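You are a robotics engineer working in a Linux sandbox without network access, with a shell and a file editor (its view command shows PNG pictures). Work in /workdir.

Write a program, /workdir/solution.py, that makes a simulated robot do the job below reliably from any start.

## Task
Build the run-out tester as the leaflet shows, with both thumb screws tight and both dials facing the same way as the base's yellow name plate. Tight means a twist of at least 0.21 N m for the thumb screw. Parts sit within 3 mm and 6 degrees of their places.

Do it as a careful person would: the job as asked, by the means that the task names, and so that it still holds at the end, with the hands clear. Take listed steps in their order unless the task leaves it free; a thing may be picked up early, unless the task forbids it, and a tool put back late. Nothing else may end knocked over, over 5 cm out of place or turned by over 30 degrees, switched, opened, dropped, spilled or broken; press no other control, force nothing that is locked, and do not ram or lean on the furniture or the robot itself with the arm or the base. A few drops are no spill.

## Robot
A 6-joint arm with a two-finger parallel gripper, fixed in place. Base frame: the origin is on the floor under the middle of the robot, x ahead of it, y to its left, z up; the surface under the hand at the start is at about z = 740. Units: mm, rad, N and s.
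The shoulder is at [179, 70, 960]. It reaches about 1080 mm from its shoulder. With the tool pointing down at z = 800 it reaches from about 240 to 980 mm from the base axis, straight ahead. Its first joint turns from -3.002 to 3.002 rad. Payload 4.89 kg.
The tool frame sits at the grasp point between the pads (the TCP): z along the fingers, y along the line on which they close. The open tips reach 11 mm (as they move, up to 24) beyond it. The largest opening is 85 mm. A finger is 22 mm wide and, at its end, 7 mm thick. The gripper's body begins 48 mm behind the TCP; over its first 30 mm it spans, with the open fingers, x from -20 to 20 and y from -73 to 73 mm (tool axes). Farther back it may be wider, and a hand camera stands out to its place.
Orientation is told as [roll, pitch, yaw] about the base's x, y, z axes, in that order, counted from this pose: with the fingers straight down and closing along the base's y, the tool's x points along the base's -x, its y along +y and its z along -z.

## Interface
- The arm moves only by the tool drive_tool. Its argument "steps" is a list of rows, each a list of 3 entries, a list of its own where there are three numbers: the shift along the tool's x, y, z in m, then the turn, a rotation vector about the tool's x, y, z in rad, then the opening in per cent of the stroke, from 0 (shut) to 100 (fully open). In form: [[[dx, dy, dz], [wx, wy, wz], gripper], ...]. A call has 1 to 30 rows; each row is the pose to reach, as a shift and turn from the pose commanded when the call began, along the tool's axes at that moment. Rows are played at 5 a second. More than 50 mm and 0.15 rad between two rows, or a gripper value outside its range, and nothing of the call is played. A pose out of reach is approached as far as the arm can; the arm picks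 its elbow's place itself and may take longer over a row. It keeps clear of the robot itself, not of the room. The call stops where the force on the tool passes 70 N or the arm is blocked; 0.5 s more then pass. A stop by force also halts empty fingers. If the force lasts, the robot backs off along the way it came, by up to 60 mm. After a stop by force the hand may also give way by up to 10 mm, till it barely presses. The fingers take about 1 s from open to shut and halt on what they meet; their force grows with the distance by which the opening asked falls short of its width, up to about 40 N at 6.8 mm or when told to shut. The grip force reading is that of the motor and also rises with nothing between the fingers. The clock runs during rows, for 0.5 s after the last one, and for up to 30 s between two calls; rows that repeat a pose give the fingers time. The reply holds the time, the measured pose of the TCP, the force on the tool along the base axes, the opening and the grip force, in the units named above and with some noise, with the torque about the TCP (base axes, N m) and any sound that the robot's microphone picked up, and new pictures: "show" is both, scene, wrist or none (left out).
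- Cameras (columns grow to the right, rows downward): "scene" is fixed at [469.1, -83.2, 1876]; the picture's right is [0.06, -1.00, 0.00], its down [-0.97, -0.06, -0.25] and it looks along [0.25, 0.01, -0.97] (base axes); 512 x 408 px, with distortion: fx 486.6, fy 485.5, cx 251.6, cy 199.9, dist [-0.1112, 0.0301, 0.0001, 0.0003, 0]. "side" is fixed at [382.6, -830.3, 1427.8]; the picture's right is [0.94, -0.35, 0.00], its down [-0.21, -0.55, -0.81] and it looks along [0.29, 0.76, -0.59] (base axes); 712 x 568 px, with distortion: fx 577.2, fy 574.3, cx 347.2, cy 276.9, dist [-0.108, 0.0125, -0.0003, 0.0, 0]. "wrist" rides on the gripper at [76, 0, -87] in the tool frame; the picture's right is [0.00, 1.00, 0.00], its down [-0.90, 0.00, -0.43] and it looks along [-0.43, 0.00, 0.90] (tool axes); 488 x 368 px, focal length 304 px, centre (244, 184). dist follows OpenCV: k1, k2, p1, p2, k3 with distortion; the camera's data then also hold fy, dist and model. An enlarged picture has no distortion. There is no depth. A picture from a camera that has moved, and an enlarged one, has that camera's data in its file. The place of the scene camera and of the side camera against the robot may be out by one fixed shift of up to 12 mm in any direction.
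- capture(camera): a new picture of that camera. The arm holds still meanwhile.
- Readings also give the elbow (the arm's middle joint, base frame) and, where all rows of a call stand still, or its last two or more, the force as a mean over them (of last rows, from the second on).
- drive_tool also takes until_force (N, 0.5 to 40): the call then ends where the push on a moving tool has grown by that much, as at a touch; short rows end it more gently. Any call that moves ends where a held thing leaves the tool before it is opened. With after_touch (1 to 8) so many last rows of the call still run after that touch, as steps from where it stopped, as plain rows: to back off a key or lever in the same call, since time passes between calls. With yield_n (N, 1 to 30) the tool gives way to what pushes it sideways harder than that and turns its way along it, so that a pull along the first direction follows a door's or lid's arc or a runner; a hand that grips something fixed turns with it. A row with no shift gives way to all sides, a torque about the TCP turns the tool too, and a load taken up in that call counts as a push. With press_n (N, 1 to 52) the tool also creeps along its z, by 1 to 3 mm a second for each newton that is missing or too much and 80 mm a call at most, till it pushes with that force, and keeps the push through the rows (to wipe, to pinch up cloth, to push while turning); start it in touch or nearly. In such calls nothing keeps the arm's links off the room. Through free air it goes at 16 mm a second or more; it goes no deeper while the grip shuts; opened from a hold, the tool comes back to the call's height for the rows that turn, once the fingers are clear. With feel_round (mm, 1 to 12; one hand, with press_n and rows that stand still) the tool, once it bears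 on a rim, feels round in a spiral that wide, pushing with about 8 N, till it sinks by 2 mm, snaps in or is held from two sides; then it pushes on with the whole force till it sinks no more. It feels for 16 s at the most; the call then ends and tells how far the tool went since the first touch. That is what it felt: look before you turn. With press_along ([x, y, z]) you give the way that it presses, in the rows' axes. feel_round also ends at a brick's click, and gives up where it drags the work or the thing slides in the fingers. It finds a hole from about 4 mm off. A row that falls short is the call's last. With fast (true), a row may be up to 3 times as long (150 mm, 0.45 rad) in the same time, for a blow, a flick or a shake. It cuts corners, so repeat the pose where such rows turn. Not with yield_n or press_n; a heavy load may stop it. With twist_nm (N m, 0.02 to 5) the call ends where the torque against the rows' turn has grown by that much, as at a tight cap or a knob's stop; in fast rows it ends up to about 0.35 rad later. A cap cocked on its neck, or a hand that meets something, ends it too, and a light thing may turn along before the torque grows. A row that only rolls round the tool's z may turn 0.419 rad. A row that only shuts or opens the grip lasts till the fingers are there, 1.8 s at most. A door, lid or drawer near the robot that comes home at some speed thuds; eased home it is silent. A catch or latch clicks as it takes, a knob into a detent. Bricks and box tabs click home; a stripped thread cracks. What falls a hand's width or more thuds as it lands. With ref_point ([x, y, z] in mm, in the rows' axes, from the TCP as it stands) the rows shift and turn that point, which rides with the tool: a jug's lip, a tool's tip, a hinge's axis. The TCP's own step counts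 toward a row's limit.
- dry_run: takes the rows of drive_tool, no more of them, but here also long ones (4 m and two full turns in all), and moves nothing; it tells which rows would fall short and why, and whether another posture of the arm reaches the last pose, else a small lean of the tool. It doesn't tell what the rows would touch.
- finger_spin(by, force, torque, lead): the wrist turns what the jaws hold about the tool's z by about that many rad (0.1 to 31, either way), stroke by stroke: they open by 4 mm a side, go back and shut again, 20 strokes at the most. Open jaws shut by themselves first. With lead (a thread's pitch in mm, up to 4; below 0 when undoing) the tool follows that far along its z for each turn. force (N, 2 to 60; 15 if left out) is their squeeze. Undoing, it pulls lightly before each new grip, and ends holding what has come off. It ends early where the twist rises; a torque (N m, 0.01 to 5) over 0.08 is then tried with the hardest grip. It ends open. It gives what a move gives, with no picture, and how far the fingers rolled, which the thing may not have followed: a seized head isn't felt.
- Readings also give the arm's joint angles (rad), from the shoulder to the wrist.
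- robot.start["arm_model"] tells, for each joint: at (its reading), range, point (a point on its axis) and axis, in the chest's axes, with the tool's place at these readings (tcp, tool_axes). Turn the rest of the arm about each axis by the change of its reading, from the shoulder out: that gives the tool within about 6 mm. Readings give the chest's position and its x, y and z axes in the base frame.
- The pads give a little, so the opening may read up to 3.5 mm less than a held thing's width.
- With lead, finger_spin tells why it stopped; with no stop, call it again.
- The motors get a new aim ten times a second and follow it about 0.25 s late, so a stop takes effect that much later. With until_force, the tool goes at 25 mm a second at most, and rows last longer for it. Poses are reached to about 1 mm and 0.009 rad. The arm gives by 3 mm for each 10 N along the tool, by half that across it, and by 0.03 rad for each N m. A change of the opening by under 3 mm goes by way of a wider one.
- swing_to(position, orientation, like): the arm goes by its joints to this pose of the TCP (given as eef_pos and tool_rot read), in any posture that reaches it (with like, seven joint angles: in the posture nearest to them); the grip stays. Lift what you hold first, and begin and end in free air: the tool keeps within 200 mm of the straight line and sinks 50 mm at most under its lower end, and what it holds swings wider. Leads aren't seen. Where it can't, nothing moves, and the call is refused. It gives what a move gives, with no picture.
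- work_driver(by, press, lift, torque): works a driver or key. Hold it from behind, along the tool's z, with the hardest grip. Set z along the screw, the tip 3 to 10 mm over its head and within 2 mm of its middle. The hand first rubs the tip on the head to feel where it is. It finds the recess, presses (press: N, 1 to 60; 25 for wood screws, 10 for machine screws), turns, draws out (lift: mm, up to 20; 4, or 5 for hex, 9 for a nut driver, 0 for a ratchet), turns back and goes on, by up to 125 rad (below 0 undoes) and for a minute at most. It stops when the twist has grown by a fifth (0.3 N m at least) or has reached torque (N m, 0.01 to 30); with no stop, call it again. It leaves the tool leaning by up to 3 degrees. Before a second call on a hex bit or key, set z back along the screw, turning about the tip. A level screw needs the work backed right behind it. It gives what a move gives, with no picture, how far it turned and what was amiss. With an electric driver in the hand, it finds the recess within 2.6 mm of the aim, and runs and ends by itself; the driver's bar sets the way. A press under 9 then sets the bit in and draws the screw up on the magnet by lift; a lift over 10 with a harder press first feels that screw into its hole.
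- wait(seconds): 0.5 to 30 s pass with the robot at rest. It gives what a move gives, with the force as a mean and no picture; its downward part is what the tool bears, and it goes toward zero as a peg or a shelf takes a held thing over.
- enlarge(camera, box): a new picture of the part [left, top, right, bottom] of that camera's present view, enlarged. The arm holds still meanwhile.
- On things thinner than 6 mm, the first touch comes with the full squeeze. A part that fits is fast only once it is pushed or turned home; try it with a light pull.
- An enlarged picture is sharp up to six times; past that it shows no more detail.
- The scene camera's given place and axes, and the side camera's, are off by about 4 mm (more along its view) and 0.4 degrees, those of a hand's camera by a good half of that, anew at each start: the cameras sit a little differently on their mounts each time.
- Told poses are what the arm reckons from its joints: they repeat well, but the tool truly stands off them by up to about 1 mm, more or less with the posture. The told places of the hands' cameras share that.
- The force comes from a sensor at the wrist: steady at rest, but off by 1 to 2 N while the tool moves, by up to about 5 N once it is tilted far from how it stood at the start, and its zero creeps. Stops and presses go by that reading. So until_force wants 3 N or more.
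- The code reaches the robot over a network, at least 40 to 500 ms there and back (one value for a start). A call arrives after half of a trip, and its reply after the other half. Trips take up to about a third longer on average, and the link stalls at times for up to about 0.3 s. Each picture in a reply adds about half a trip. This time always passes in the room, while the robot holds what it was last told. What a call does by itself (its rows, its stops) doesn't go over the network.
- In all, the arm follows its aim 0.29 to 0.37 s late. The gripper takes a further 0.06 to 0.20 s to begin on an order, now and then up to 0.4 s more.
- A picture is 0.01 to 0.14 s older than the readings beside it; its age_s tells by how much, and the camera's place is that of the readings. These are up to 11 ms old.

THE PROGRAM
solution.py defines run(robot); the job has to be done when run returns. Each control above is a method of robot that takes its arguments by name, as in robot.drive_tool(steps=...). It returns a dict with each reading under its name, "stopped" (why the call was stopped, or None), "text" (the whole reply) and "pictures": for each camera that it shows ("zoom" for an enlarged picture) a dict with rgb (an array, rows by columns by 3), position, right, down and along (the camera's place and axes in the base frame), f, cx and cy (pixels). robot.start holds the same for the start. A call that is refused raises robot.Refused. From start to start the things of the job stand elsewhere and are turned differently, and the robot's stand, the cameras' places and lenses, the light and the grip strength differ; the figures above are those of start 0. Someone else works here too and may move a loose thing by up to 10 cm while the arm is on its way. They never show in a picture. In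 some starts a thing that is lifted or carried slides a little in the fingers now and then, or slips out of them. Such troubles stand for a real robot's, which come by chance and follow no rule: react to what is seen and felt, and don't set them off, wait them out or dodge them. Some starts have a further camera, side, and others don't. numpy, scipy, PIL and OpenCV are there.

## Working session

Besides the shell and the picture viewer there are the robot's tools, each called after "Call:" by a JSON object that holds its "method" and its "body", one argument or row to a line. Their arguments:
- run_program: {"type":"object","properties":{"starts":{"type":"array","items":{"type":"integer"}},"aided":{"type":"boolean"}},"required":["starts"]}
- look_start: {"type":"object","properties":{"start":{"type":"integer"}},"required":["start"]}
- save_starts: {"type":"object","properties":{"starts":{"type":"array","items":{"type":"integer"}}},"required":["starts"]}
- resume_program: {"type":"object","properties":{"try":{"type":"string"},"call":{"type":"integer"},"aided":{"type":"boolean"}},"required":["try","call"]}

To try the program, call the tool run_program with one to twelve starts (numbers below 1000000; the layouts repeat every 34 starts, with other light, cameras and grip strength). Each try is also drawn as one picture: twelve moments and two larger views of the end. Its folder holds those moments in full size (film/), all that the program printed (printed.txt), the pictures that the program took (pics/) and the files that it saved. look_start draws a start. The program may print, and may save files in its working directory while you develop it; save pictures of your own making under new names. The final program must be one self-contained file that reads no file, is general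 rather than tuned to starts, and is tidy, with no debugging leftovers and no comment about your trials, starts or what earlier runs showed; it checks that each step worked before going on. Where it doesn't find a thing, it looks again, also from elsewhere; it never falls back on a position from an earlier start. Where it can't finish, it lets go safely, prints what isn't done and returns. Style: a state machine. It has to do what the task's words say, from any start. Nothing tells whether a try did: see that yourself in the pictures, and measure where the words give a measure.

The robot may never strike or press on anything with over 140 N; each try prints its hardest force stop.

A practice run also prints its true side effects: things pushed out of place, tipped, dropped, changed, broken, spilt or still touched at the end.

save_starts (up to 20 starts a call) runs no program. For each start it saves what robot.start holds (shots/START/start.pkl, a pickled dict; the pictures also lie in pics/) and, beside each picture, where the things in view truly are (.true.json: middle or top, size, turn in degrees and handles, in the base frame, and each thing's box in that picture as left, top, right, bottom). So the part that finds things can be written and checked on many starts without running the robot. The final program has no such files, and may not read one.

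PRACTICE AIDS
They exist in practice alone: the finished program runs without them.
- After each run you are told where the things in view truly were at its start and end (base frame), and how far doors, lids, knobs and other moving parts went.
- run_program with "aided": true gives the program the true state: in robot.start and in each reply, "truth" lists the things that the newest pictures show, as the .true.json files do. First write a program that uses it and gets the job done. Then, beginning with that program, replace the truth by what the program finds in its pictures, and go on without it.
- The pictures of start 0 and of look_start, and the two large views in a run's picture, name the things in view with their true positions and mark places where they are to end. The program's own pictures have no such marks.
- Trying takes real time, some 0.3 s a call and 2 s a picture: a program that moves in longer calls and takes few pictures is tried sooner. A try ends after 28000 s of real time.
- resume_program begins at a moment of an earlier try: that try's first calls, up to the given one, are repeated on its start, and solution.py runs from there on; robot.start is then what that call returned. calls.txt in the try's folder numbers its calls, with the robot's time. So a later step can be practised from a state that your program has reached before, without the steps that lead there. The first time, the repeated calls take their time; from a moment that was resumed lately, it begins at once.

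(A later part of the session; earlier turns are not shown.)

View /tmp/a.png

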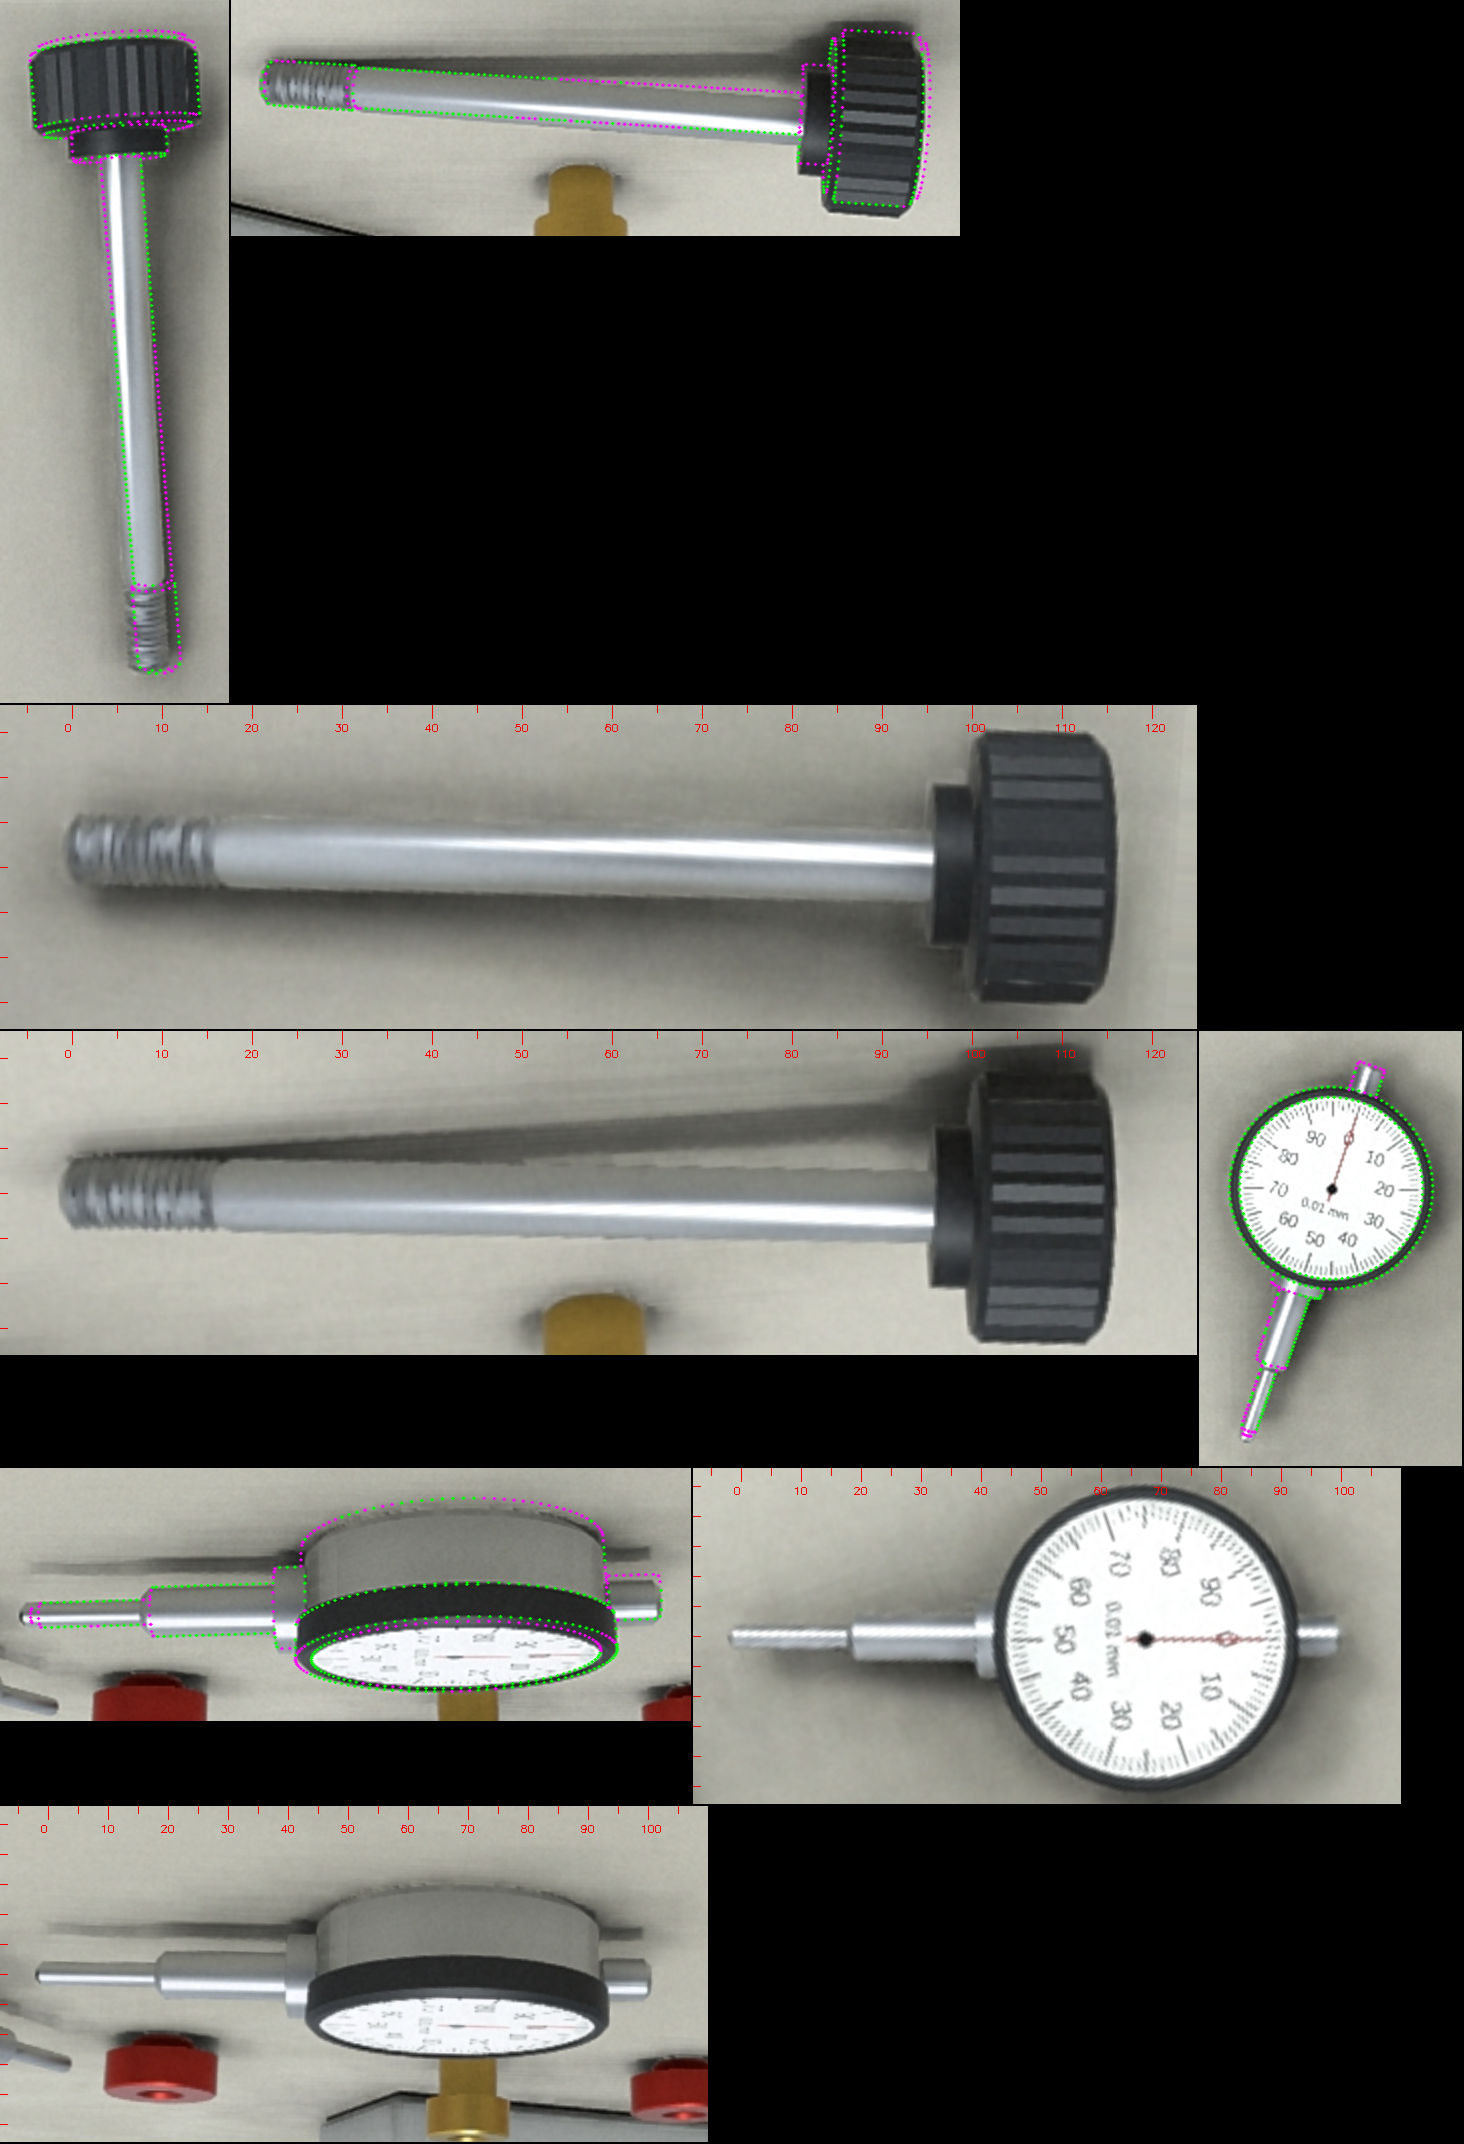

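```bash
cd /workdir; ls; ls src dev runs; cat src/a_head.py src/b_shapes.py
```

```text
dev
pics
runs
shots
solution.py
src
start0
dev:
build.py
lib.py
mont.py
mos0.py
refine.py
t1.py
t2.py
t3.py
t4.py
t5.py
util.py
xlib.py

runs:
002_start0
003_start0
004_start0
005_start1
005_start18
005_start2
005_start3
005_start6
005_start9
006_start2
007_start2
007_start4

src:
a_head.py
b_shapes.py
c_vision.py
d_survey.py
"""Builds the run-out tester of the leaflet.

The scene camera maps the table. The hand camera, calibrated on the base, then
measures each part on the table, in the fingers and in its seat by fitting the
edges of its model. Grasps and paths are chosen with a model of arm and hand.
Lengths are in mm, angles in rad, and poses are 4 x 4 matrices.
"""
from dataclasses import dataclass, field
from functools import cached_property
from itertools import product

import cv2
import numpy as np
from scipy.spatial.transform import Rotation

# ---------------------------------------------------------------- geometry

EX, EY, EZ = np.eye(3)
DEG = np.pi / 180


def pose(p=(0, 0, 0), R=np.eye(3)):
    T = np.eye(4)
    T[:3, :3], T[:3, 3] = R, p
    return T


def rot(vector):
    return Rotation.from_rotvec(vector).as_matrix()


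def rotvec(R):
    return Rotation.from_matrix(R).as_rotvec()


def turn(vector):
    return pose(R=rot(vector))


def inv(T):
    return pose(-T[:3, :3].T @ T[:3, 3], T[:3, :3].T)


def apply(T, points):
    return np.asarray(points, float) @ T[:3, :3].T + T[:3, 3]


def unit(v):
    return v / np.maximum(np.linalg.norm(v, axis=-1, keepdims=True), 1e-9)


def norm(v):
    return np.linalg.norm(v, axis=-1)


def heading(angle):
    return np.array([np.cos(angle), np.sin(angle), 0.0])


def azimuth(v):
    return np.arctan2(v[1], v[0])


def angle_between(a, b):
    return np.arctan2(norm(np.cross(a, b)), np.dot(a, b))


def align(a, b):
    """The least rotation that takes direction a to direction b."""
    axis = np.cross(a, b)
    if norm(axis) < 1e-9:
        axis = np.cross(a, EX if abs(a[0]) < 0.9 else EY)
    return rot(unit(axis) * angle_between(a, b))


def turned_about(T, centre, R):
    return pose(centre + R @ (T[:3, 3] - centre), R @ T[:3, :3])


def shifted(T, by):
    return pose(T[:3, 3] + by, T[:3, :3])


def between(A, B, share):
    """The pose at that share of the straight way from A to B."""
    R = A[:3, :3] @ rot(share * rotvec(A[:3, :3].T @ B[:3, :3]))
    return pose(A[:3, 3] + share * (B[:3, 3] - A[:3, 3]), R)


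def gap(A, B):
    """Distance and angle from one pose to another."""
    return norm(A[:3, 3] - B[:3, 3]), norm(rotvec(A[:3, :3].T @ B[:3, :3]))


def spaced(a, b, step):
    """Evenly spaced values from a to b, no more than step apart."""
    a, b = np.asarray(a, float), np.asarray(b, float)
    return np.linspace(a, b, int(np.ceil(np.linalg.norm(b - a) / step)) + 1)


# ---------------------------------------------------------------- shapes
# An edge sample is a row: point, tangent and the normals of its two faces.

def ring(centre, radius, normals, step):
    """Edge samples of a level circle; its normals are given as (outward, up)."""
    count = max(12, int(2 * np.pi * radius / step))
    a = np.arange(count) * 2 * np.pi / count
    out = np.c_[np.cos(a), np.sin(a), 0 * a]
    return np.hstack([centre + radius * out, np.cross(EZ, out)] + [out * r + EZ * z for r, z in normals])


def line(a, b, normals, step):
    a, b = np.asarray(a, float), np.asarray(b, float)
    count = max(2, int(norm(b - a) / step))
    points = a + np.outer((np.arange(count) + 0.5) / count, b - a)
    return np.hstack([points, np.tile(np.concatenate([unit(b - a), *normals]), (count, 1))])


def placed(edges, T):
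    return (edges.reshape(-1, 4, 3) @ T[:3, :3].T).reshape(-1, 12) + np.r_[T[:3, 3], np.zeros(9)]


class Turned:
    """A solid of revolution about z; its outline (r, z) runs out, up and in again."""

    def __init__(self, outline, at=np.eye(4), step=1.5):
        self.outline, self.at, self.step = np.array(outline, float), at, step
        r, z = self.outline.T
        top = np.argmax(z) + 1
        self.heights, self.radii = z[:top] + 1e-6 * np.arange(top), r[:top]
        self.bore = r.min()
        d = unit(np.roll(self.outline, -1, 0) - self.outline)
        self.normals = np.c_[d[:, 1], -d[:, 0]]
        self.creases = np.vstack([ring(z[i] * EZ, r[i], self.normals[[i - 1, i]], step)
                                  for i in range(len(r)) if r[i] > 0 and abs(d[i] @ d[i - 1]) < 0.95])
        self.walls = [(r[i], z[i], z[i + 1]) for i in range(top - 1)
                      if abs(r[i] - r[i + 1]) < 0.01 and z[i + 1] - z[i] > 2.5]

    def edges(self, eye):
        rows, far = [self.creases], np.hypot(eye[0], eye[1])
        for r, low, high in self.walls:
            for side in (-1, 1) if far > r else ():
                rim = r * heading(azimuth(eye) + side * np.arccos(r / far))
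                rows.append(line(rim + low * EZ, rim + high * EZ, [unit(eye - rim)] * 2, self.step * 0.7))
        return np.vstack(rows)

    def inside(self, p, grow):
        r, z = np.hypot(p[..., 0], p[..., 1]), p[..., 2]
        reach = np.interp(z, self.heights, self.radii)
        if grow > 0:
            reach = np.max([np.interp(z + d, self.heights, self.radii) for d in (-grow, 0, grow)], 0)
        return ((z > self.heights[0] - grow) & (z < self.heights[-1] + grow) & (r < reach + grow)
                & ((r > self.bore - grow) | (self.bore == 0)))

    def skin(self, step):
        """Points all over the outside, with their normals."""
        rows = []
        for a, b, n in zip(self.outline, self.outline[1:], self.normals):
            rows += [ring(z * EZ, r, [n], step) for r, z in spaced(a, b, step) if r > 0]
        return np.vstack(rows)[:, [0, 1, 2, 6, 7, 8]]


class Block:
    """A box on its foot, with holes (x, y, radius, chamfer) from the top and a bevel or a notch along x."""

    def __init__(self, size, holes=(), bevel=0.0, notch=0.0, at=np.eye(4), step=3.0):
        self.size, self.holes, self.notch, self.at = np.array(size, float), holes, notch, at
        a, b, h = size[0] / 2, size[1] / 2, size[2]
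        rows = []
        for s, t in product((-1, 1), (-1, 1)):
            corner, inset = np.array([s * a, t * b, 0]), bevel * np.array([s, t, 0])
            x_mid, y_mid = corner * [0, 1, 0], corner * [1, 0, 0]
            top, shoulder, dip = h * EZ, (h - bevel) * EZ, t * notch * EY
            rows += [line(corner, x_mid, [t * EY, -EZ], step), line(corner, y_mid, [s * EX, -EZ], step),
                     line(corner + shoulder, x_mid + shoulder, [t * EY, EZ], step),
                     line(corner + shoulder, y_mid + shoulder + dip, [s * EX, EZ], step),
                     line(corner, corner + shoulder, [s * EX, t * EY], step)]
            if bevel:
                rows += [line(corner - inset + top, (corner - inset) * way + top, [EZ, EZ], step) for way in (EX, EY)]
            if notch:
                rows += [line(y_mid + top + dip, y_mid + top - notch * EZ, [s * EX, unit(EZ - t * EY)], step),
                         line(y_mid + top + dip, top + dip, [EZ, unit(EZ - t * EY)], step)]
        if notch:
            rows.append(line([-a, 0, h - notch], [a, 0, h - notch], [unit(EZ + EY), unit(EZ - EY)], step))
        for x, y, r, chamfer in holes:
            rows.append(ring([x, y, h], r + chamfer, [(0, 1), (0, 1)], 1.5))
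            if chamfer:
                rows.append(ring([x, y, h - chamfer], r, [(-0.7, 0.7), (-0.7, 0.7)], 1.5))
        self.creases = np.vstack(rows)

    def edges(self, eye):
        return self.creases

    def inside(self, p, grow):
        x, y, z = np.moveaxis(p, -1, 0)
        roof = self.size[2] - np.clip(self.notch - abs(y), 0, None)
        within = (abs(x) < self.size[0] / 2 + grow) & (abs(y) < self.size[1] / 2 + grow) & (z > -grow) & (z < roof + grow)
        for a, b, r, chamfer in self.holes:
            within &= np.hypot(x - a, y - b) > r + np.clip(z - self.size[2] + chamfer, 0, None) - grow
        return within

    def skin(self, step):
        """Points all over the outside, with their normals."""
        low = -self.size * [0.5, 0.5, 0]
        high = low + self.size
        grid = np.array(list(product(*(spaced(a, b, step) for a, b in zip(low, high)))))
        normals = np.isclose(grid, high) * 1.0 - np.isclose(grid, low)
        return np.c_[grid, unit(normals)][normals.any(1) & self.inside(grid, 0.01)]


class Shape:
    """The model of a thing. For a part, z is up as it is built in and the origin is at its foot.

    marks are edges drawn on it, and painted tells which of its points have its colour.
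    """

    def __init__(self, name, colour, solids, marks=None, painted=None):
        self.name, self.colour, self.solids, self.marks = name, colour, solids, marks
        self.round = len(solids) == 1 and isinstance(solids[0], Turned)
        skins = [(s.at, s.skin(2 * s.step if isinstance(s, Turned) else s.step)) for s in solids]
        self.points = np.vstack([apply(T, k[:, :3]) for T, k in skins])
        self.normals = np.vstack([k[:, 3:] @ T[:3, :3].T for T, k in skins])
        self.painted = painted(self.points) if painted else np.ones(len(self.points), bool)
        self.low, self.high = self.points.min(0), self.points.max(0)
        self.middle = (self.low + self.high) / 2
        self.radius = norm(self.points - self.middle).max()

    def inside(self, p, grow=-0.25):
        within = np.all((p > self.low - 0.5 - grow) & (p < self.high + 0.5 + grow), -1)
        q = p[within]
        within[within] = np.any([s.inside(apply(inv(s.at), q), grow) for s in self.solids], 0)
        return within

    def edges(self, eye):
        """Points and tangents of the edges that face an eye, all in the shape's own frame."""
        rows = [] if self.marks is None else [self.marks]
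        for s in self.solids:
            rows.append(placed(s.edges(apply(inv(s.at), eye)), s.at))
        e = np.vstack(rows)
        sight = unit(eye - e[:, :3])
        facing = np.maximum((sight * e[:, 6:9]).sum(1), (sight * e[:, 9:]).sum(1)) > 0.05
        return e[facing, :3], e[facing, 3:6]


def rod(radius, length, chamfer):
    r, c = radius, chamfer
    return [(0, 0), (r - c, 0), (r, c), (r, length - c), (r - c, length), (0, length)]


BASE_TOP, SOCKET_DEPTH = 27.0, 6.0
DOWEL_HOLES = [(x, y) for x in (-66, 66) for y in (20, -20)]
STOP_X, PILLAR_X, BUSH_X = -97.0, 132.0, 38.0
DIAL_CENTRE = 70.0
DIAL_FACE = pose([0, 0, DIAL_CENTRE], rot(90 * DEG * EX))
LEAFLET_LEAN = 35 * DEG
FLAT = [(0, 1), (0, 1)]

BASE = Shape("tester base", "slate", [Block(
    (320, 100, BASE_TOP), [(x, y, 6.3, 1.0) for x, y in DOWEL_HOLES + [(STOP_X, 0)]]
    + [(x, 0, 13.3, 1.0) for x in (-PILLAR_X, PILLAR_X)], bevel=1.2, step=6.0)],
    np.vstack([ring([x, 0, BASE_TOP - SOCKET_DEPTH], 4.3, FLAT, 1.5) for x in (-PILLAR_X, PILLAR_X)]))
BRIDGE = Shape("bridge", "blue", [Block(
    (296, 29.6, 12), [(0, 0, 5.5, 1.0)] + [(x, 0, 7.5, 1.0) for x in (-BUSH_X, BUSH_X)]
    + [(x, 0, 8.0, 1.0) for x in (-PILLAR_X, PILLAR_X)], step=4.0)])
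VEE = Shape("vee block", "black", [Block((24, 62, 34), [(0, y, 6.55, 1.0) for y in (-20, 20)], notch=10, step=2.0)])
DOWEL = Shape("dowel", "steel", [Turned(rod(6, 32, 1.5), step=1.2)])
BAR = Shape("test bar", "steel", [Turned(rod(6, 176, 1.0), step=1.5)])
STOP = Shape("end stop", "brass", [Turned([(0, 0), (4.5, 0), (6, 1.5), (6, 14), (8, 14), (8, 57), (7, 58), (0, 58)])])
PILLAR = Shape("pillar", "steel", [Turned(
    [(4.5, 0), (11.5, 0), (13, 1.5), (13, 64.5), (12.5, 65), (7.5, 65), (7.5, 71.5), (6, 73), (5.3, 73), (4.5, 72.2)])])
COLLAR = Shape("collar", "red", [Turned(
    [(4.5, 0), (6.7, 0), (7.5, 0.8), (7.5, 3), (12.3, 3), (13, 3.7), (13, 12.3), (12.3, 13), (5.7, 13), (4.5, 11.8)])])
BUSH = Shape("bush", "brass", [Turned(
    [(4.2, 0), (6, 0), (7, 1), (7, 11), (10, 11), (10, 19.3), (9.3, 20), (5.45, 20), (4.2, 18.75)])])
PIN = Shape("orange pin", "orange", [Turned(
    [(0, 0), (3.8, 0), (5, 1.2), (5, 36), (10, 36), (10, 56), (8, 58), (0, 58)])], painted=lambda p: p[:, 2] > 36)
SCREW = Shape("thumb screw", "black", [Turned(
    [(0, 0), (3, 0), (4, 1), (4, 96), (9, 96), (9, 100), (13.3, 100), (14.8, 101.5), (14.8, 114.5), (13.3, 116), (0, 116)])],
    painted=lambda p: p[:, 2] > 96)
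DIAL = Shape("dial", "white", [
    Turned([(0, 0), (1, 0), (2, 1.2), (2, 20), (3.2, 20), (4, 20.8), (4, 42), (7, 42), (7, 48), (0, 48)]),
    Turned([(0, -7.5), (23.5, -7.5), (23.5, 4), (25, 4), (25, 9), (24, 10), (0, 10)], DIAL_FACE),
    Turned([(0, 0), (3.5, 0), (3.5, 9), (0, 9)], pose([0, 0, DIAL_CENTRE + 23]))],
    placed(ring([0, 0, 10], 22.5, FLAT, 1.5), DIAL_FACE),
    painted=lambda p: (p[:, 1] < -9.9) & (np.hypot(p[:, 0], p[:, 2] - DIAL_CENTRE) < 21))

SCREW_RACK = Shape("screw rack", "white", [Block((230, 60, 45), [(x, 0, 5, 0) for x in (-80, -26, 26, 90)], step=5.0)])
PIN_RACK = Shape("pin rack", "white", [Block((176, 84, 22), step=5.0)])
CRADLE = Shape("cradle", "wood", [Block((130, 32, 7))] + [
    Block((12, 32, 21), at=pose([x, 0, 0]), step=2.5) for x in (-57, 57)])
LEAFLET = Shape("leaflet", "white", [Block((297, 420, 3), step=7.0, at=pose(
    148.5 * np.array([np.sin(LEAFLET_LEAN), 0, np.cos(LEAFLET_LEAN)]), rot((LEAFLET_LEAN - 90 * DEG) * EY)))])
```

```bash
cd /workdir; cat src/c_vision.py src/d_survey.py
```

```text
# ---------------------------------------------------------------- fitting models to pictures

SIGHT_STEPS = np.r_[0.8, 1.6, 2.5, 3.5, np.arange(5, 30, 2.0), np.arange(30, 125, 4.0)]


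def sample(image, uv):
    """Values of an image at picture coordinates, whose whole numbers are the pixels' corners."""
    flat = (uv.reshape(-1, 2) - 0.5).astype(np.float32)
    grid = np.pad(flat, ((0, -len(flat) % 512 + 512), (0, 0))).reshape(-1, 512, 2)
    values = cv2.remap(image, grid, None, cv2.INTER_LINEAR, borderMode=cv2.BORDER_REPLICATE)
    return values.reshape(-1, *image.shape[2:])[:len(flat)].reshape(*uv.shape[:-1], *image.shape[2:])


class View:
    """A pinhole picture, its camera's pose, and the things (shape, pose) that may hide others in it."""

    def __init__(self, rgb, T, f, centre, screens=()):
        self.rgb, self.T, self.f, self.centre = rgb, T, f, np.asarray(centre, float)
        self.size = np.array(rgb.shape[1::-1])
        self.screens = list(screens)

    @property
    def eye(self):
        return self.T[:3, 3]

    def project(self, points):
        c = (points - self.eye) @ self.T[:3, :3]
        depth = np.maximum(c[..., 2], 1e-3)
        return c[..., :2] / depth[..., None] * self.f + self.centre, depth

    def on_level(self, uv, z):
        """The points of height z that are seen at these picture coordinates."""
        xy = (np.asarray(uv, float) - self.centre) / self.f
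        rays = np.concatenate([xy, np.ones_like(xy[..., :1])], -1) @ self.T[:3, :3].T
        return self.eye + rays * (z - self.eye[2]) / rays[..., 2:]

    def frames(self, uv, margin=2):
        return np.all((uv > margin) & (uv < self.size - margin), -1)

    @cached_property
    def slopes(self):
        """Gradients of the three colours along u and v, in units of the picture's grain."""
        image = cv2.GaussianBlur(self.rgb.astype(np.float32), (0, 0), 0.8)
        level = np.sqrt(cv2.blur(image.mean(2), (3, 3)) + 30)[..., None]
        du, dv = (cv2.Scharr(image, -1, *d) / (32 * level) for d in ((1, 0), (0, 1)))
        size = np.sqrt((du[::3, ::3] ** 2).sum(2))
        grain = max(np.median(size[size > 0]) if size.any() else 0, 0.03)
        return du / grain, dv / grain

    def unhidden(self, points, shape, T, screens=()):
        """Which points of a thing the camera can see."""
        seen = self.frames(self.project(points)[0])
        rays = points[:, None] + unit(self.eye - points)[:, None] * SIGHT_STEPS[:, None]
        middle = apply(T, shape.middle)
        sight = unit(self.eye - middle)
        for other, where in [(shape, T), *self.screens, *screens]:
            offset = apply(where, other.middle) - middle
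            if norm(np.cross(offset, sight)) < shape.radius + other.radius:
                seen[seen] = ~other.inside(apply(inv(where), rays[seen])).any(1)
        return seen

    def outline(self, shape, T, screens=()):
        """The visible edge samples of a thing: points and their normals in the picture."""
        points, tangents = shape.edges(apply(inv(T), self.eye))
        points, tangents = apply(T, points), tangents @ T[:3, :3].T
        uv, depth = self.project(points)
        along = (self.project(points + 0.1 * tangents)[0] - uv) * depth[:, None] / (0.1 * self.f)
        keep = self.unhidden(points, shape, T, screens) & (norm(along) > 0.2)
        return points[keep], unit(along[keep])[:, ::-1] * [1, -1]


class Probe:
    """The edges that a picture holds across the outline of a thing."""

    def __init__(self, view, shape, T, reach, screens=()):
        self.view = view
        points, self.normals = view.outline(shape, T, screens)
        self.local = apply(inv(T), points)
        self.uv, depth = view.project(points)
        self.pixel = depth / view.f
        half = int(np.clip(reach / np.median(self.pixel) if len(points) else 0, 4, 60))
        steps = np.arange(-half, half + 1.0)
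        at = self.uv[:, None] + steps[:, None] * self.normals[:, None]
        du, dv = (sample(s, at) for s in view.slopes)
        nu, nv = self.normals.T[..., None, None]
        across = norm(du * nu + dv * nv)
        strength = (across - 1.5 * norm(dv * nu - du * nv))[:, 1:-1] * view.frames(at[:, 1:-1])
        a, b, c = across[:, :-2], across[:, 1:-1], across[:, 2:]
        peaks = np.where((b >= a) & (b > c), np.clip(strength - 2, 0, None), 0)
        best = np.argsort(-peaks, 1)[:, :8]
        offsets = steps[1:-1] + 0.5 * (a - c) / np.minimum(a - 2 * b + c, -1e-6)
        self.offsets = np.take_along_axis(offsets, best, 1)
        peaks = np.take_along_axis(peaks, best, 1)
        self.weights = peaks / (peaks + 3)

    def match(self, T, blur):
        """For each sample: its point, the way across its edge, how far off the edge is, and the trust in that."""
        view, points = self.view, apply(T, self.local)
        uv, depth = view.project(points)
        misses = (self.offsets - ((uv - self.uv) * self.normals).sum(1)[:, None]) * self.pixel[:, None]
        width = np.maximum(blur, 0.7 * self.pixel)
        w = self.weights * np.exp(-0.5 * (misses / width[:, None]) ** 2)
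        total = w.sum(1)
        across = np.c_[self.normals, -((uv - view.centre) * self.normals).sum(1) / view.f] @ view.T[:3, :3].T
        return points, across, (w * misses).sum(1) / (total + 1e-9), total / (total + 0.15) / width ** 2

    def support(self, T):
        """For each sample, how well the picture bears it out, from 0 to 1."""
        uv = self.view.project(apply(T, self.local))[0]
        misses = self.offsets - ((uv - self.uv) * self.normals).sum(1)[:, None]
        width = np.maximum(0.3 / self.pixel, 0.9)[:, None]
        return (np.sqrt(self.weights) * np.exp(-0.5 * (misses / width) ** 2)).max(1, initial=0)


@dataclass
class Fit:
    T: np.ndarray
    score: float
    samples: int


def fit(shape, T, views, shift, tilt, reach=3.0, screens=()):
    """Refines a pose. shift and tilt tell how far it may be off along and about the views' x, y and z."""
    prior = np.diag(np.r_[np.broadcast_to(tilt, 3), np.broadcast_to(shift, 3)] ** -2.0) * 6
    start, first = T, apply(T, shape.middle)
    for blurs in ((reach, reach * 0.7, reach * 0.5, reach * 0.35), (reach * 0.3, reach * 0.2, 0.3), (0.25, 0.2, 0.2)):
        probes = [Probe(v, shape, T, 2.5 * blurs[0], screens) for v in views]
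        for blur in np.repeat(blurs, 2):
            middle = apply(T, shape.middle)
            points, across, misses, trust = map(np.concatenate, zip(*(p.match(T, max(blur, 0.2)) for p in probes)))
            J = np.c_[np.cross(points - middle, across), across]
            drift = np.r_[rotvec(T[:3, :3] @ start[:3, :3].T), middle - first]
            H = J.T @ (J * trust[:, None]) + prior
            if shape.round:
                H[:3, :3] += 1e6 * np.outer(T[:3, 2], T[:3, 2])
            step = np.linalg.solve(H, J.T @ (trust * misses) - prior @ drift)
            T = shifted(turned_about(T, middle, rot(step[:3])), step[3:])
    support = np.concatenate([p.support(T) for p in probes])
    return Fit(T, support.sum() / (len(support) + 5), len(support))


def fit_mount(things, reach=4.0):
    """Fits the error of a camera's given pose together with the things (shape, pose, views, free) that it saw.

    free tells whether a thing's pose is unknown; it stays upright. The views are corrected in place.
    Returns the correction, in the camera's own frame, and the fits.
    """
    error, poses = np.eye(4), [T for _, T, _, _ in things]
    size = 6 + 4 * len(things)
    prior = np.diag(np.r_[[0.006] * 3, [3.0] * 3, np.ravel([[1, 50, 50, 50] if t[3] else [1e-4] * 4 for t in things])] ** -2.0)
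    for blurs in ((reach, reach * 0.7, reach * 0.5), (reach * 0.4, reach * 0.25, 0.6), (0.5, 0.4, 0.3), (0.3, 0.25, 0.2)):
        probes = [[Probe(v, shape, T, 2.5 * blurs[0]) for v in views] for (shape, _, views, _), T in zip(things, poses)]
        for blur in np.repeat(blurs, 3):
            H, g = prior.copy(), np.zeros(size)
            g[:6] = -prior[:6, :6] @ np.r_[rotvec(error[:3, :3]), error[:3, 3]]
            for i, T in enumerate(poses):
                for probe in probes[i]:
                    points, across, misses, trust = probe.match(T, blur)
                    R = probe.view.T[:3, :3]
                    J = np.zeros((len(points), size))
                    J[:, :6] = -np.c_[np.cross(points - probe.view.eye, across) @ R, across @ R]
                    J[:, 6 + 4 * i:10 + 4 * i] = np.c_[np.cross(points - T[:3, 3], across)[:, 2], across]
                    trust = trust / max(len(points), 100) * 10
                    H += J.T @ (J * trust[:, None])
                    g += J.T @ (trust * misses)
            step = np.linalg.solve(H, g)
            change = pose(step[3:6], rot(step[:3]))
            error = error @ change
            for view in {v for _, _, views, _ in things for v in views}:
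                view.T = view.T @ change
            poses = [shifted(turned_about(T, T[:3, 3], rot(s[0] * EZ)), s[1:]) for T, s in zip(poses, step[6:].reshape(-1, 4))]
    supports = [np.concatenate([p.support(T) for p in group]) for group, T in zip(probes, poses)]
    return error, [Fit(T, s.sum() / (len(s) + 5), len(s)) for T, s in zip(poses, supports)]


# ---------------------------------------------------------------- finding things on the table

TABLE_Z = 740.0
MAP_X, MAP_Y, MAP_PIXEL = (300.0, 1160.0), (-780.0, 620.0), 0.7
TABLE_COLOUR = np.array([180.0, 171.0, 152.0])
BEARINGS = 12


def to_pixels(picture, points):
    """Where points show in a fixed camera's whole picture, with its lens distortion."""
    d = points - picture["position"]
    xy = np.stack([d @ picture["right"], d @ picture["down"]], -1) / (d @ picture["along"])[..., None]
    k1, k2 = picture.get("dist", (0, 0))[:2]
    r2 = (xy ** 2).sum(-1, keepdims=True)
    return xy * (1 + k1 * r2 + k2 * r2 ** 2) * [picture["f"], picture.get("fy", picture["f"])] + [picture["cx"], picture["cy"]]


def view_of(picture):
    axes = Rotation.from_matrix(np.c_[picture["right"], picture["down"], picture["along"]]).as_matrix()
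    return View(picture["rgb"], pose(picture["position"], axes), picture["f"], (picture["cx"], picture["cy"]))


def table_grid(step):
    xs, ys = np.arange(MAP_X[1], MAP_X[0], -step) - step / 2, np.arange(MAP_Y[1], MAP_Y[0], -step) - step / 2
    return np.stack(np.broadcast_arrays(xs[:, None], ys, TABLE_Z), -1)


def tile_boxes(picture):
    """Boxes of a fixed camera's picture that, enlarged, cover the table at the map's scale."""
    size = np.array(picture["rgb"].shape[1::-1])
    uv = to_pixels(picture, table_grid(10.0)[3:-3, 3:-3].reshape(-1, 3))
    uv = uv[np.all((uv > 0) & (uv < size), 1)]
    box = size * MAP_PIXEL * picture["f"] / (picture["position"][2] - TABLE_Z)
    corners = product(*(spaced(a, max(a, b - s), s - 8) for a, b, s in zip(uv.min(0), uv.max(0), box)))
    return [[int(c) for c in (*at, *(at + box))] for at in np.array(list(corners))
            if np.all((uv > at + 4) & (uv < at + box - 4), 1).sum() > 10]


def stitch(whole, tiles):
    """One view, looking straight down from the camera's place, with the table's colour made standard."""
    grid = table_grid(MAP_PIXEL)
    total, weight = np.zeros(grid.shape, np.float32), np.zeros(grid.shape[:2], np.float32)
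    for tile in tiles:
        uv = tile.project(grid[::8, ::8])[0]
        rows, columns = np.nonzero(tile.frames(uv))
        if len(rows):
            inner = grid[8 * rows, 8 * columns]
            gain = np.median((sample(whole["rgb"], to_pixels(whole, inner)) + 1.0) / (sample(tile.rgb, uv[rows, columns]) + 1.0), 0)
            area = np.s_[max(8 * rows.min() - 8, 0):8 * rows.max() + 8, max(8 * columns.min() - 8, 0):8 * columns.max() + 8]
            uv = tile.project(grid[area])[0]
            w = np.clip(np.minimum(uv, tile.size - uv).min(-1) - 1, 0, 30) ** 3
            total[area] += sample(tile.rgb, uv) * gain * w[..., None]
            weight[area] += w
    rgb = total / np.maximum(weight, 1e-6)[..., None]
    middle = (weight > 0) & (abs(grid[..., 0] - 680) < 220) & (abs(grid[..., 1] + 60) < 400)
    rgb = (rgb * TABLE_COLOUR / np.median(rgb[middle], 0)).astype(np.float32)
    eye = np.asarray(whole["position"], float)
    centre = (MAP_Y[1] - eye[1]) / MAP_PIXEL, (MAP_X[1] - eye[0]) / MAP_PIXEL
    return View(rgb, pose(eye, np.c_[-EY, -EX, -EZ]), (eye[2] - TABLE_Z) / MAP_PIXEL, centre)


def colour_masks(rgb):
    """Which pixels have which of the things' colours, once the table's colour is standard."""
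    h, s, v = cv2.split(cv2.cvtColor(cv2.GaussianBlur(rgb, (0, 0), 0.8), cv2.COLOR_RGB2HSV))
    return {"black": (v < 75) & (v > 3) & (s < 0.55),
            "red": ((h < 12) | (h > 345)) & (s > 0.5) & (v > 45),
            "orange": (h > 12) & (h < 34) & (s > 0.72) & (v > 140),
            "brass": (h > 34) & (h < 60) & (s > 0.38) & (v > 55),
            "wood": (h > 18) & (h < 38) & (s > 0.36) & (s < 0.75) & (v > 70),
            "blue": (h > 200) & (h < 235) & (s > 0.5) & (v > 45),
            "slate": (h > 180) & (h < 250) & (s > 0.07) & (s < 0.42) & (v > 50) & (v < 160),
            "white": (s < 0.1) & (v > 175),
            "steel": (s < 0.3) & (v > 3),
            "table": (h > 25) & (h < 60) & (s > 0.095) & (s < 0.27) & (v > 90)}


class Responses:
    """For each of a few bearings, how near each pixel of a view is to an edge of that bearing."""

    def __init__(self, view, spread):
        self.view = view
        du, dv = view.slopes
        uu, vv, uv = (du * du).sum(2), (dv * dv).sum(2), (du * dv).sum(2)
        size, angle = np.sqrt(uu + vv), 0.5 * np.arctan2(2 * uv, uu - vv)
        grid = np.stack(np.meshgrid(*(np.arange(n) + 0.5 for n in view.size)), -1)
        across = np.stack([np.cos(angle), np.sin(angle)], -1)
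        crest = (size >= sample(size, grid + across)) & (size >= sample(size, grid - across))
        self.edges = np.where(crest, np.clip((size - 2.5) / 4, 0, 1), 0).astype(np.float32)
        self.angle, self.spread = angle, spread
        self.maps = np.zeros((BEARINGS, *size.shape), np.float32)
        self.refresh(np.s_[:, :])

    def refresh(self, area):
        for k in range(BEARINGS):
            aligned = self.edges[area] * np.cos(self.angle[area] - k * np.pi / BEARINGS) ** 10
            near = cv2.GaussianBlur(aligned.astype(np.float32), (0, 0), self.spread) * 2.5 * self.spread
            self.maps[k][area] = np.minimum(near, 1)

    def forget(self, mask):
        """Takes the edges under a mask out."""
        if mask.any():
            x, y, w, h = cv2.boundingRect(mask.astype(np.uint8))
            self.edges[mask] = 0
            self.refresh(np.s_[max(y - 12, 0):y + h + 12, max(x - 12, 0):x + w + 12])

    def scores(self, shape, T, shifts, screens=()):
        """How well the thing's outline meets edges, for each of these shifts of it."""
        view = self.view
        points, normals = view.outline(shape, T, screens)
        every = len(points) // 160 + 1
        points, normals = points[::every], normals[::every]
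        middle = apply(T, shape.middle)
        moves = np.rint(view.project(middle + shifts)[0] - view.project(middle)[0]).astype(int)
        at = np.floor(view.project(points)[0]).astype(int) + moves[:, None]
        u, v = np.clip(at[..., 0], 0, view.size[0] - 1), np.clip(at[..., 1], 0, view.size[1] - 1)
        k = np.rint(np.arctan2(normals[:, 1], normals[:, 0]) / np.pi * BEARINGS).astype(int) % BEARINGS
        return self.maps[k, v, u].sum(1) / (len(points) + 8)


def search(shape, poses, responses, radius, step, count=3, screens=()):
    """The best few of these poses, each at its best level shift."""
    line = np.arange(-np.floor(radius / step), np.floor(radius / step) + 1) * step
    shifts = np.array([(x, y, 0) for x, y in product(line, line) if np.hypot(x, y) <= radius])
    found = []
    for T in poses:
        scores = np.mean([r.scores(shape, T, shifts, screens) for r in responses], 0)
        found.append(Fit(shifted(T, shifts[scores.argmax()]), scores.max(), 0))
    return sorted(found, key=lambda f: -f.score)[:count]


def lying(pitch):
    return rot((90 - pitch) * DEG * EY)


UPRIGHT, UPTURNED = np.eye(3), rot(np.pi * EX)

# The ways in which a thing comes to rest: (rotation, the turns about the vertical that differ, their step).
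RESTS = {
    BASE: [(UPRIGHT, 360, 1.5)], BRIDGE: [(UPRIGHT, 180, 1.5)], CRADLE: [(UPRIGHT, 180, 3)],
    SCREW_RACK: [(UPRIGHT, 360, 2)], PIN_RACK: [(UPRIGHT, 180, 2)],
    VEE: [(UPRIGHT, 180, 6), (lying(0), 360, 8), (UPTURNED, 180, 8), (rot(90 * DEG * EX), 360, 8)],
    DOWEL: [(UPRIGHT, 1, 1), (lying(0), 180, 8)],
    BAR: [(lying(0), 180, 1.5)],
    STOP: [(UPRIGHT, 1, 1), (lying(0), 360, 6), (UPTURNED, 1, 1)],
    PILLAR: [(UPRIGHT, 1, 1), (lying(0), 360, 5)],
    COLLAR: [(UPRIGHT, 1, 1), (UPTURNED, 1, 1), (lying(0), 360, 12)],
    BUSH: [(UPRIGHT, 1, 1), (UPTURNED, 1, 1), (lying(0), 360, 12), (lying(16), 360, 12)],
    PIN: [(UPRIGHT, 1, 1), (lying(0), 360, 6), (lying(8), 360, 6), (UPTURNED, 1, 1)],
    SCREW: [(lying(6), 360, 3), (UPTURNED, 1, 1)],
    DIAL: [(rot(-90 * DEG * EX), 360, 3), (rot(90 * DEG * EX), 360, 4)],
}


def resting(shape, R, at, level):
    """The pose with this rotation whose middle is over a point and whose lowest point is at a level."""
    middle = R @ shape.middle
    return pose([at[0] - middle[0], at[1] - middle[1], level - (shape.points @ R[2]).min()], R)


def rest_rotations(shape, kinds=slice(None)):
    return [rot(a * DEG * EZ) @ R for R, span, step in RESTS[shape][kinds] for a in np.arange(0, span, step)]


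def facing_points(view, shape, T):
    """The thing's coloured points that face the camera."""
    points = apply(T, shape.points[shape.painted])
    return points[((view.eye - points) * (shape.normals[shape.painted] @ T[:3, :3].T)).sum(1) > 0.2 * norm(view.eye - points)]


def cover(view, shape, T, grow):
    """The mask of the pixels that a thing covers."""
    mask = np.zeros(view.size[::-1], np.uint8)
    uv = view.project(apply(T, shape.points))[0]
    spacing = 2.2 if isinstance(shape.solids[0], Turned) else 0.75 * shape.solids[0].step
    for u, v in np.unique(uv.astype(int), axis=0):
        cv2.circle(mask, (int(u), int(v)), int(spacing / MAP_PIXEL + 1), 1, -1)
    change = int(round((grow - spacing) / MAP_PIXEL))
    disc = cv2.getStructuringElement(cv2.MORPH_ELLIPSE, (2 * abs(change) + 1,) * 2)
    return (cv2.dilate if change > 0 else cv2.erode)(mask, disc) > 0
```

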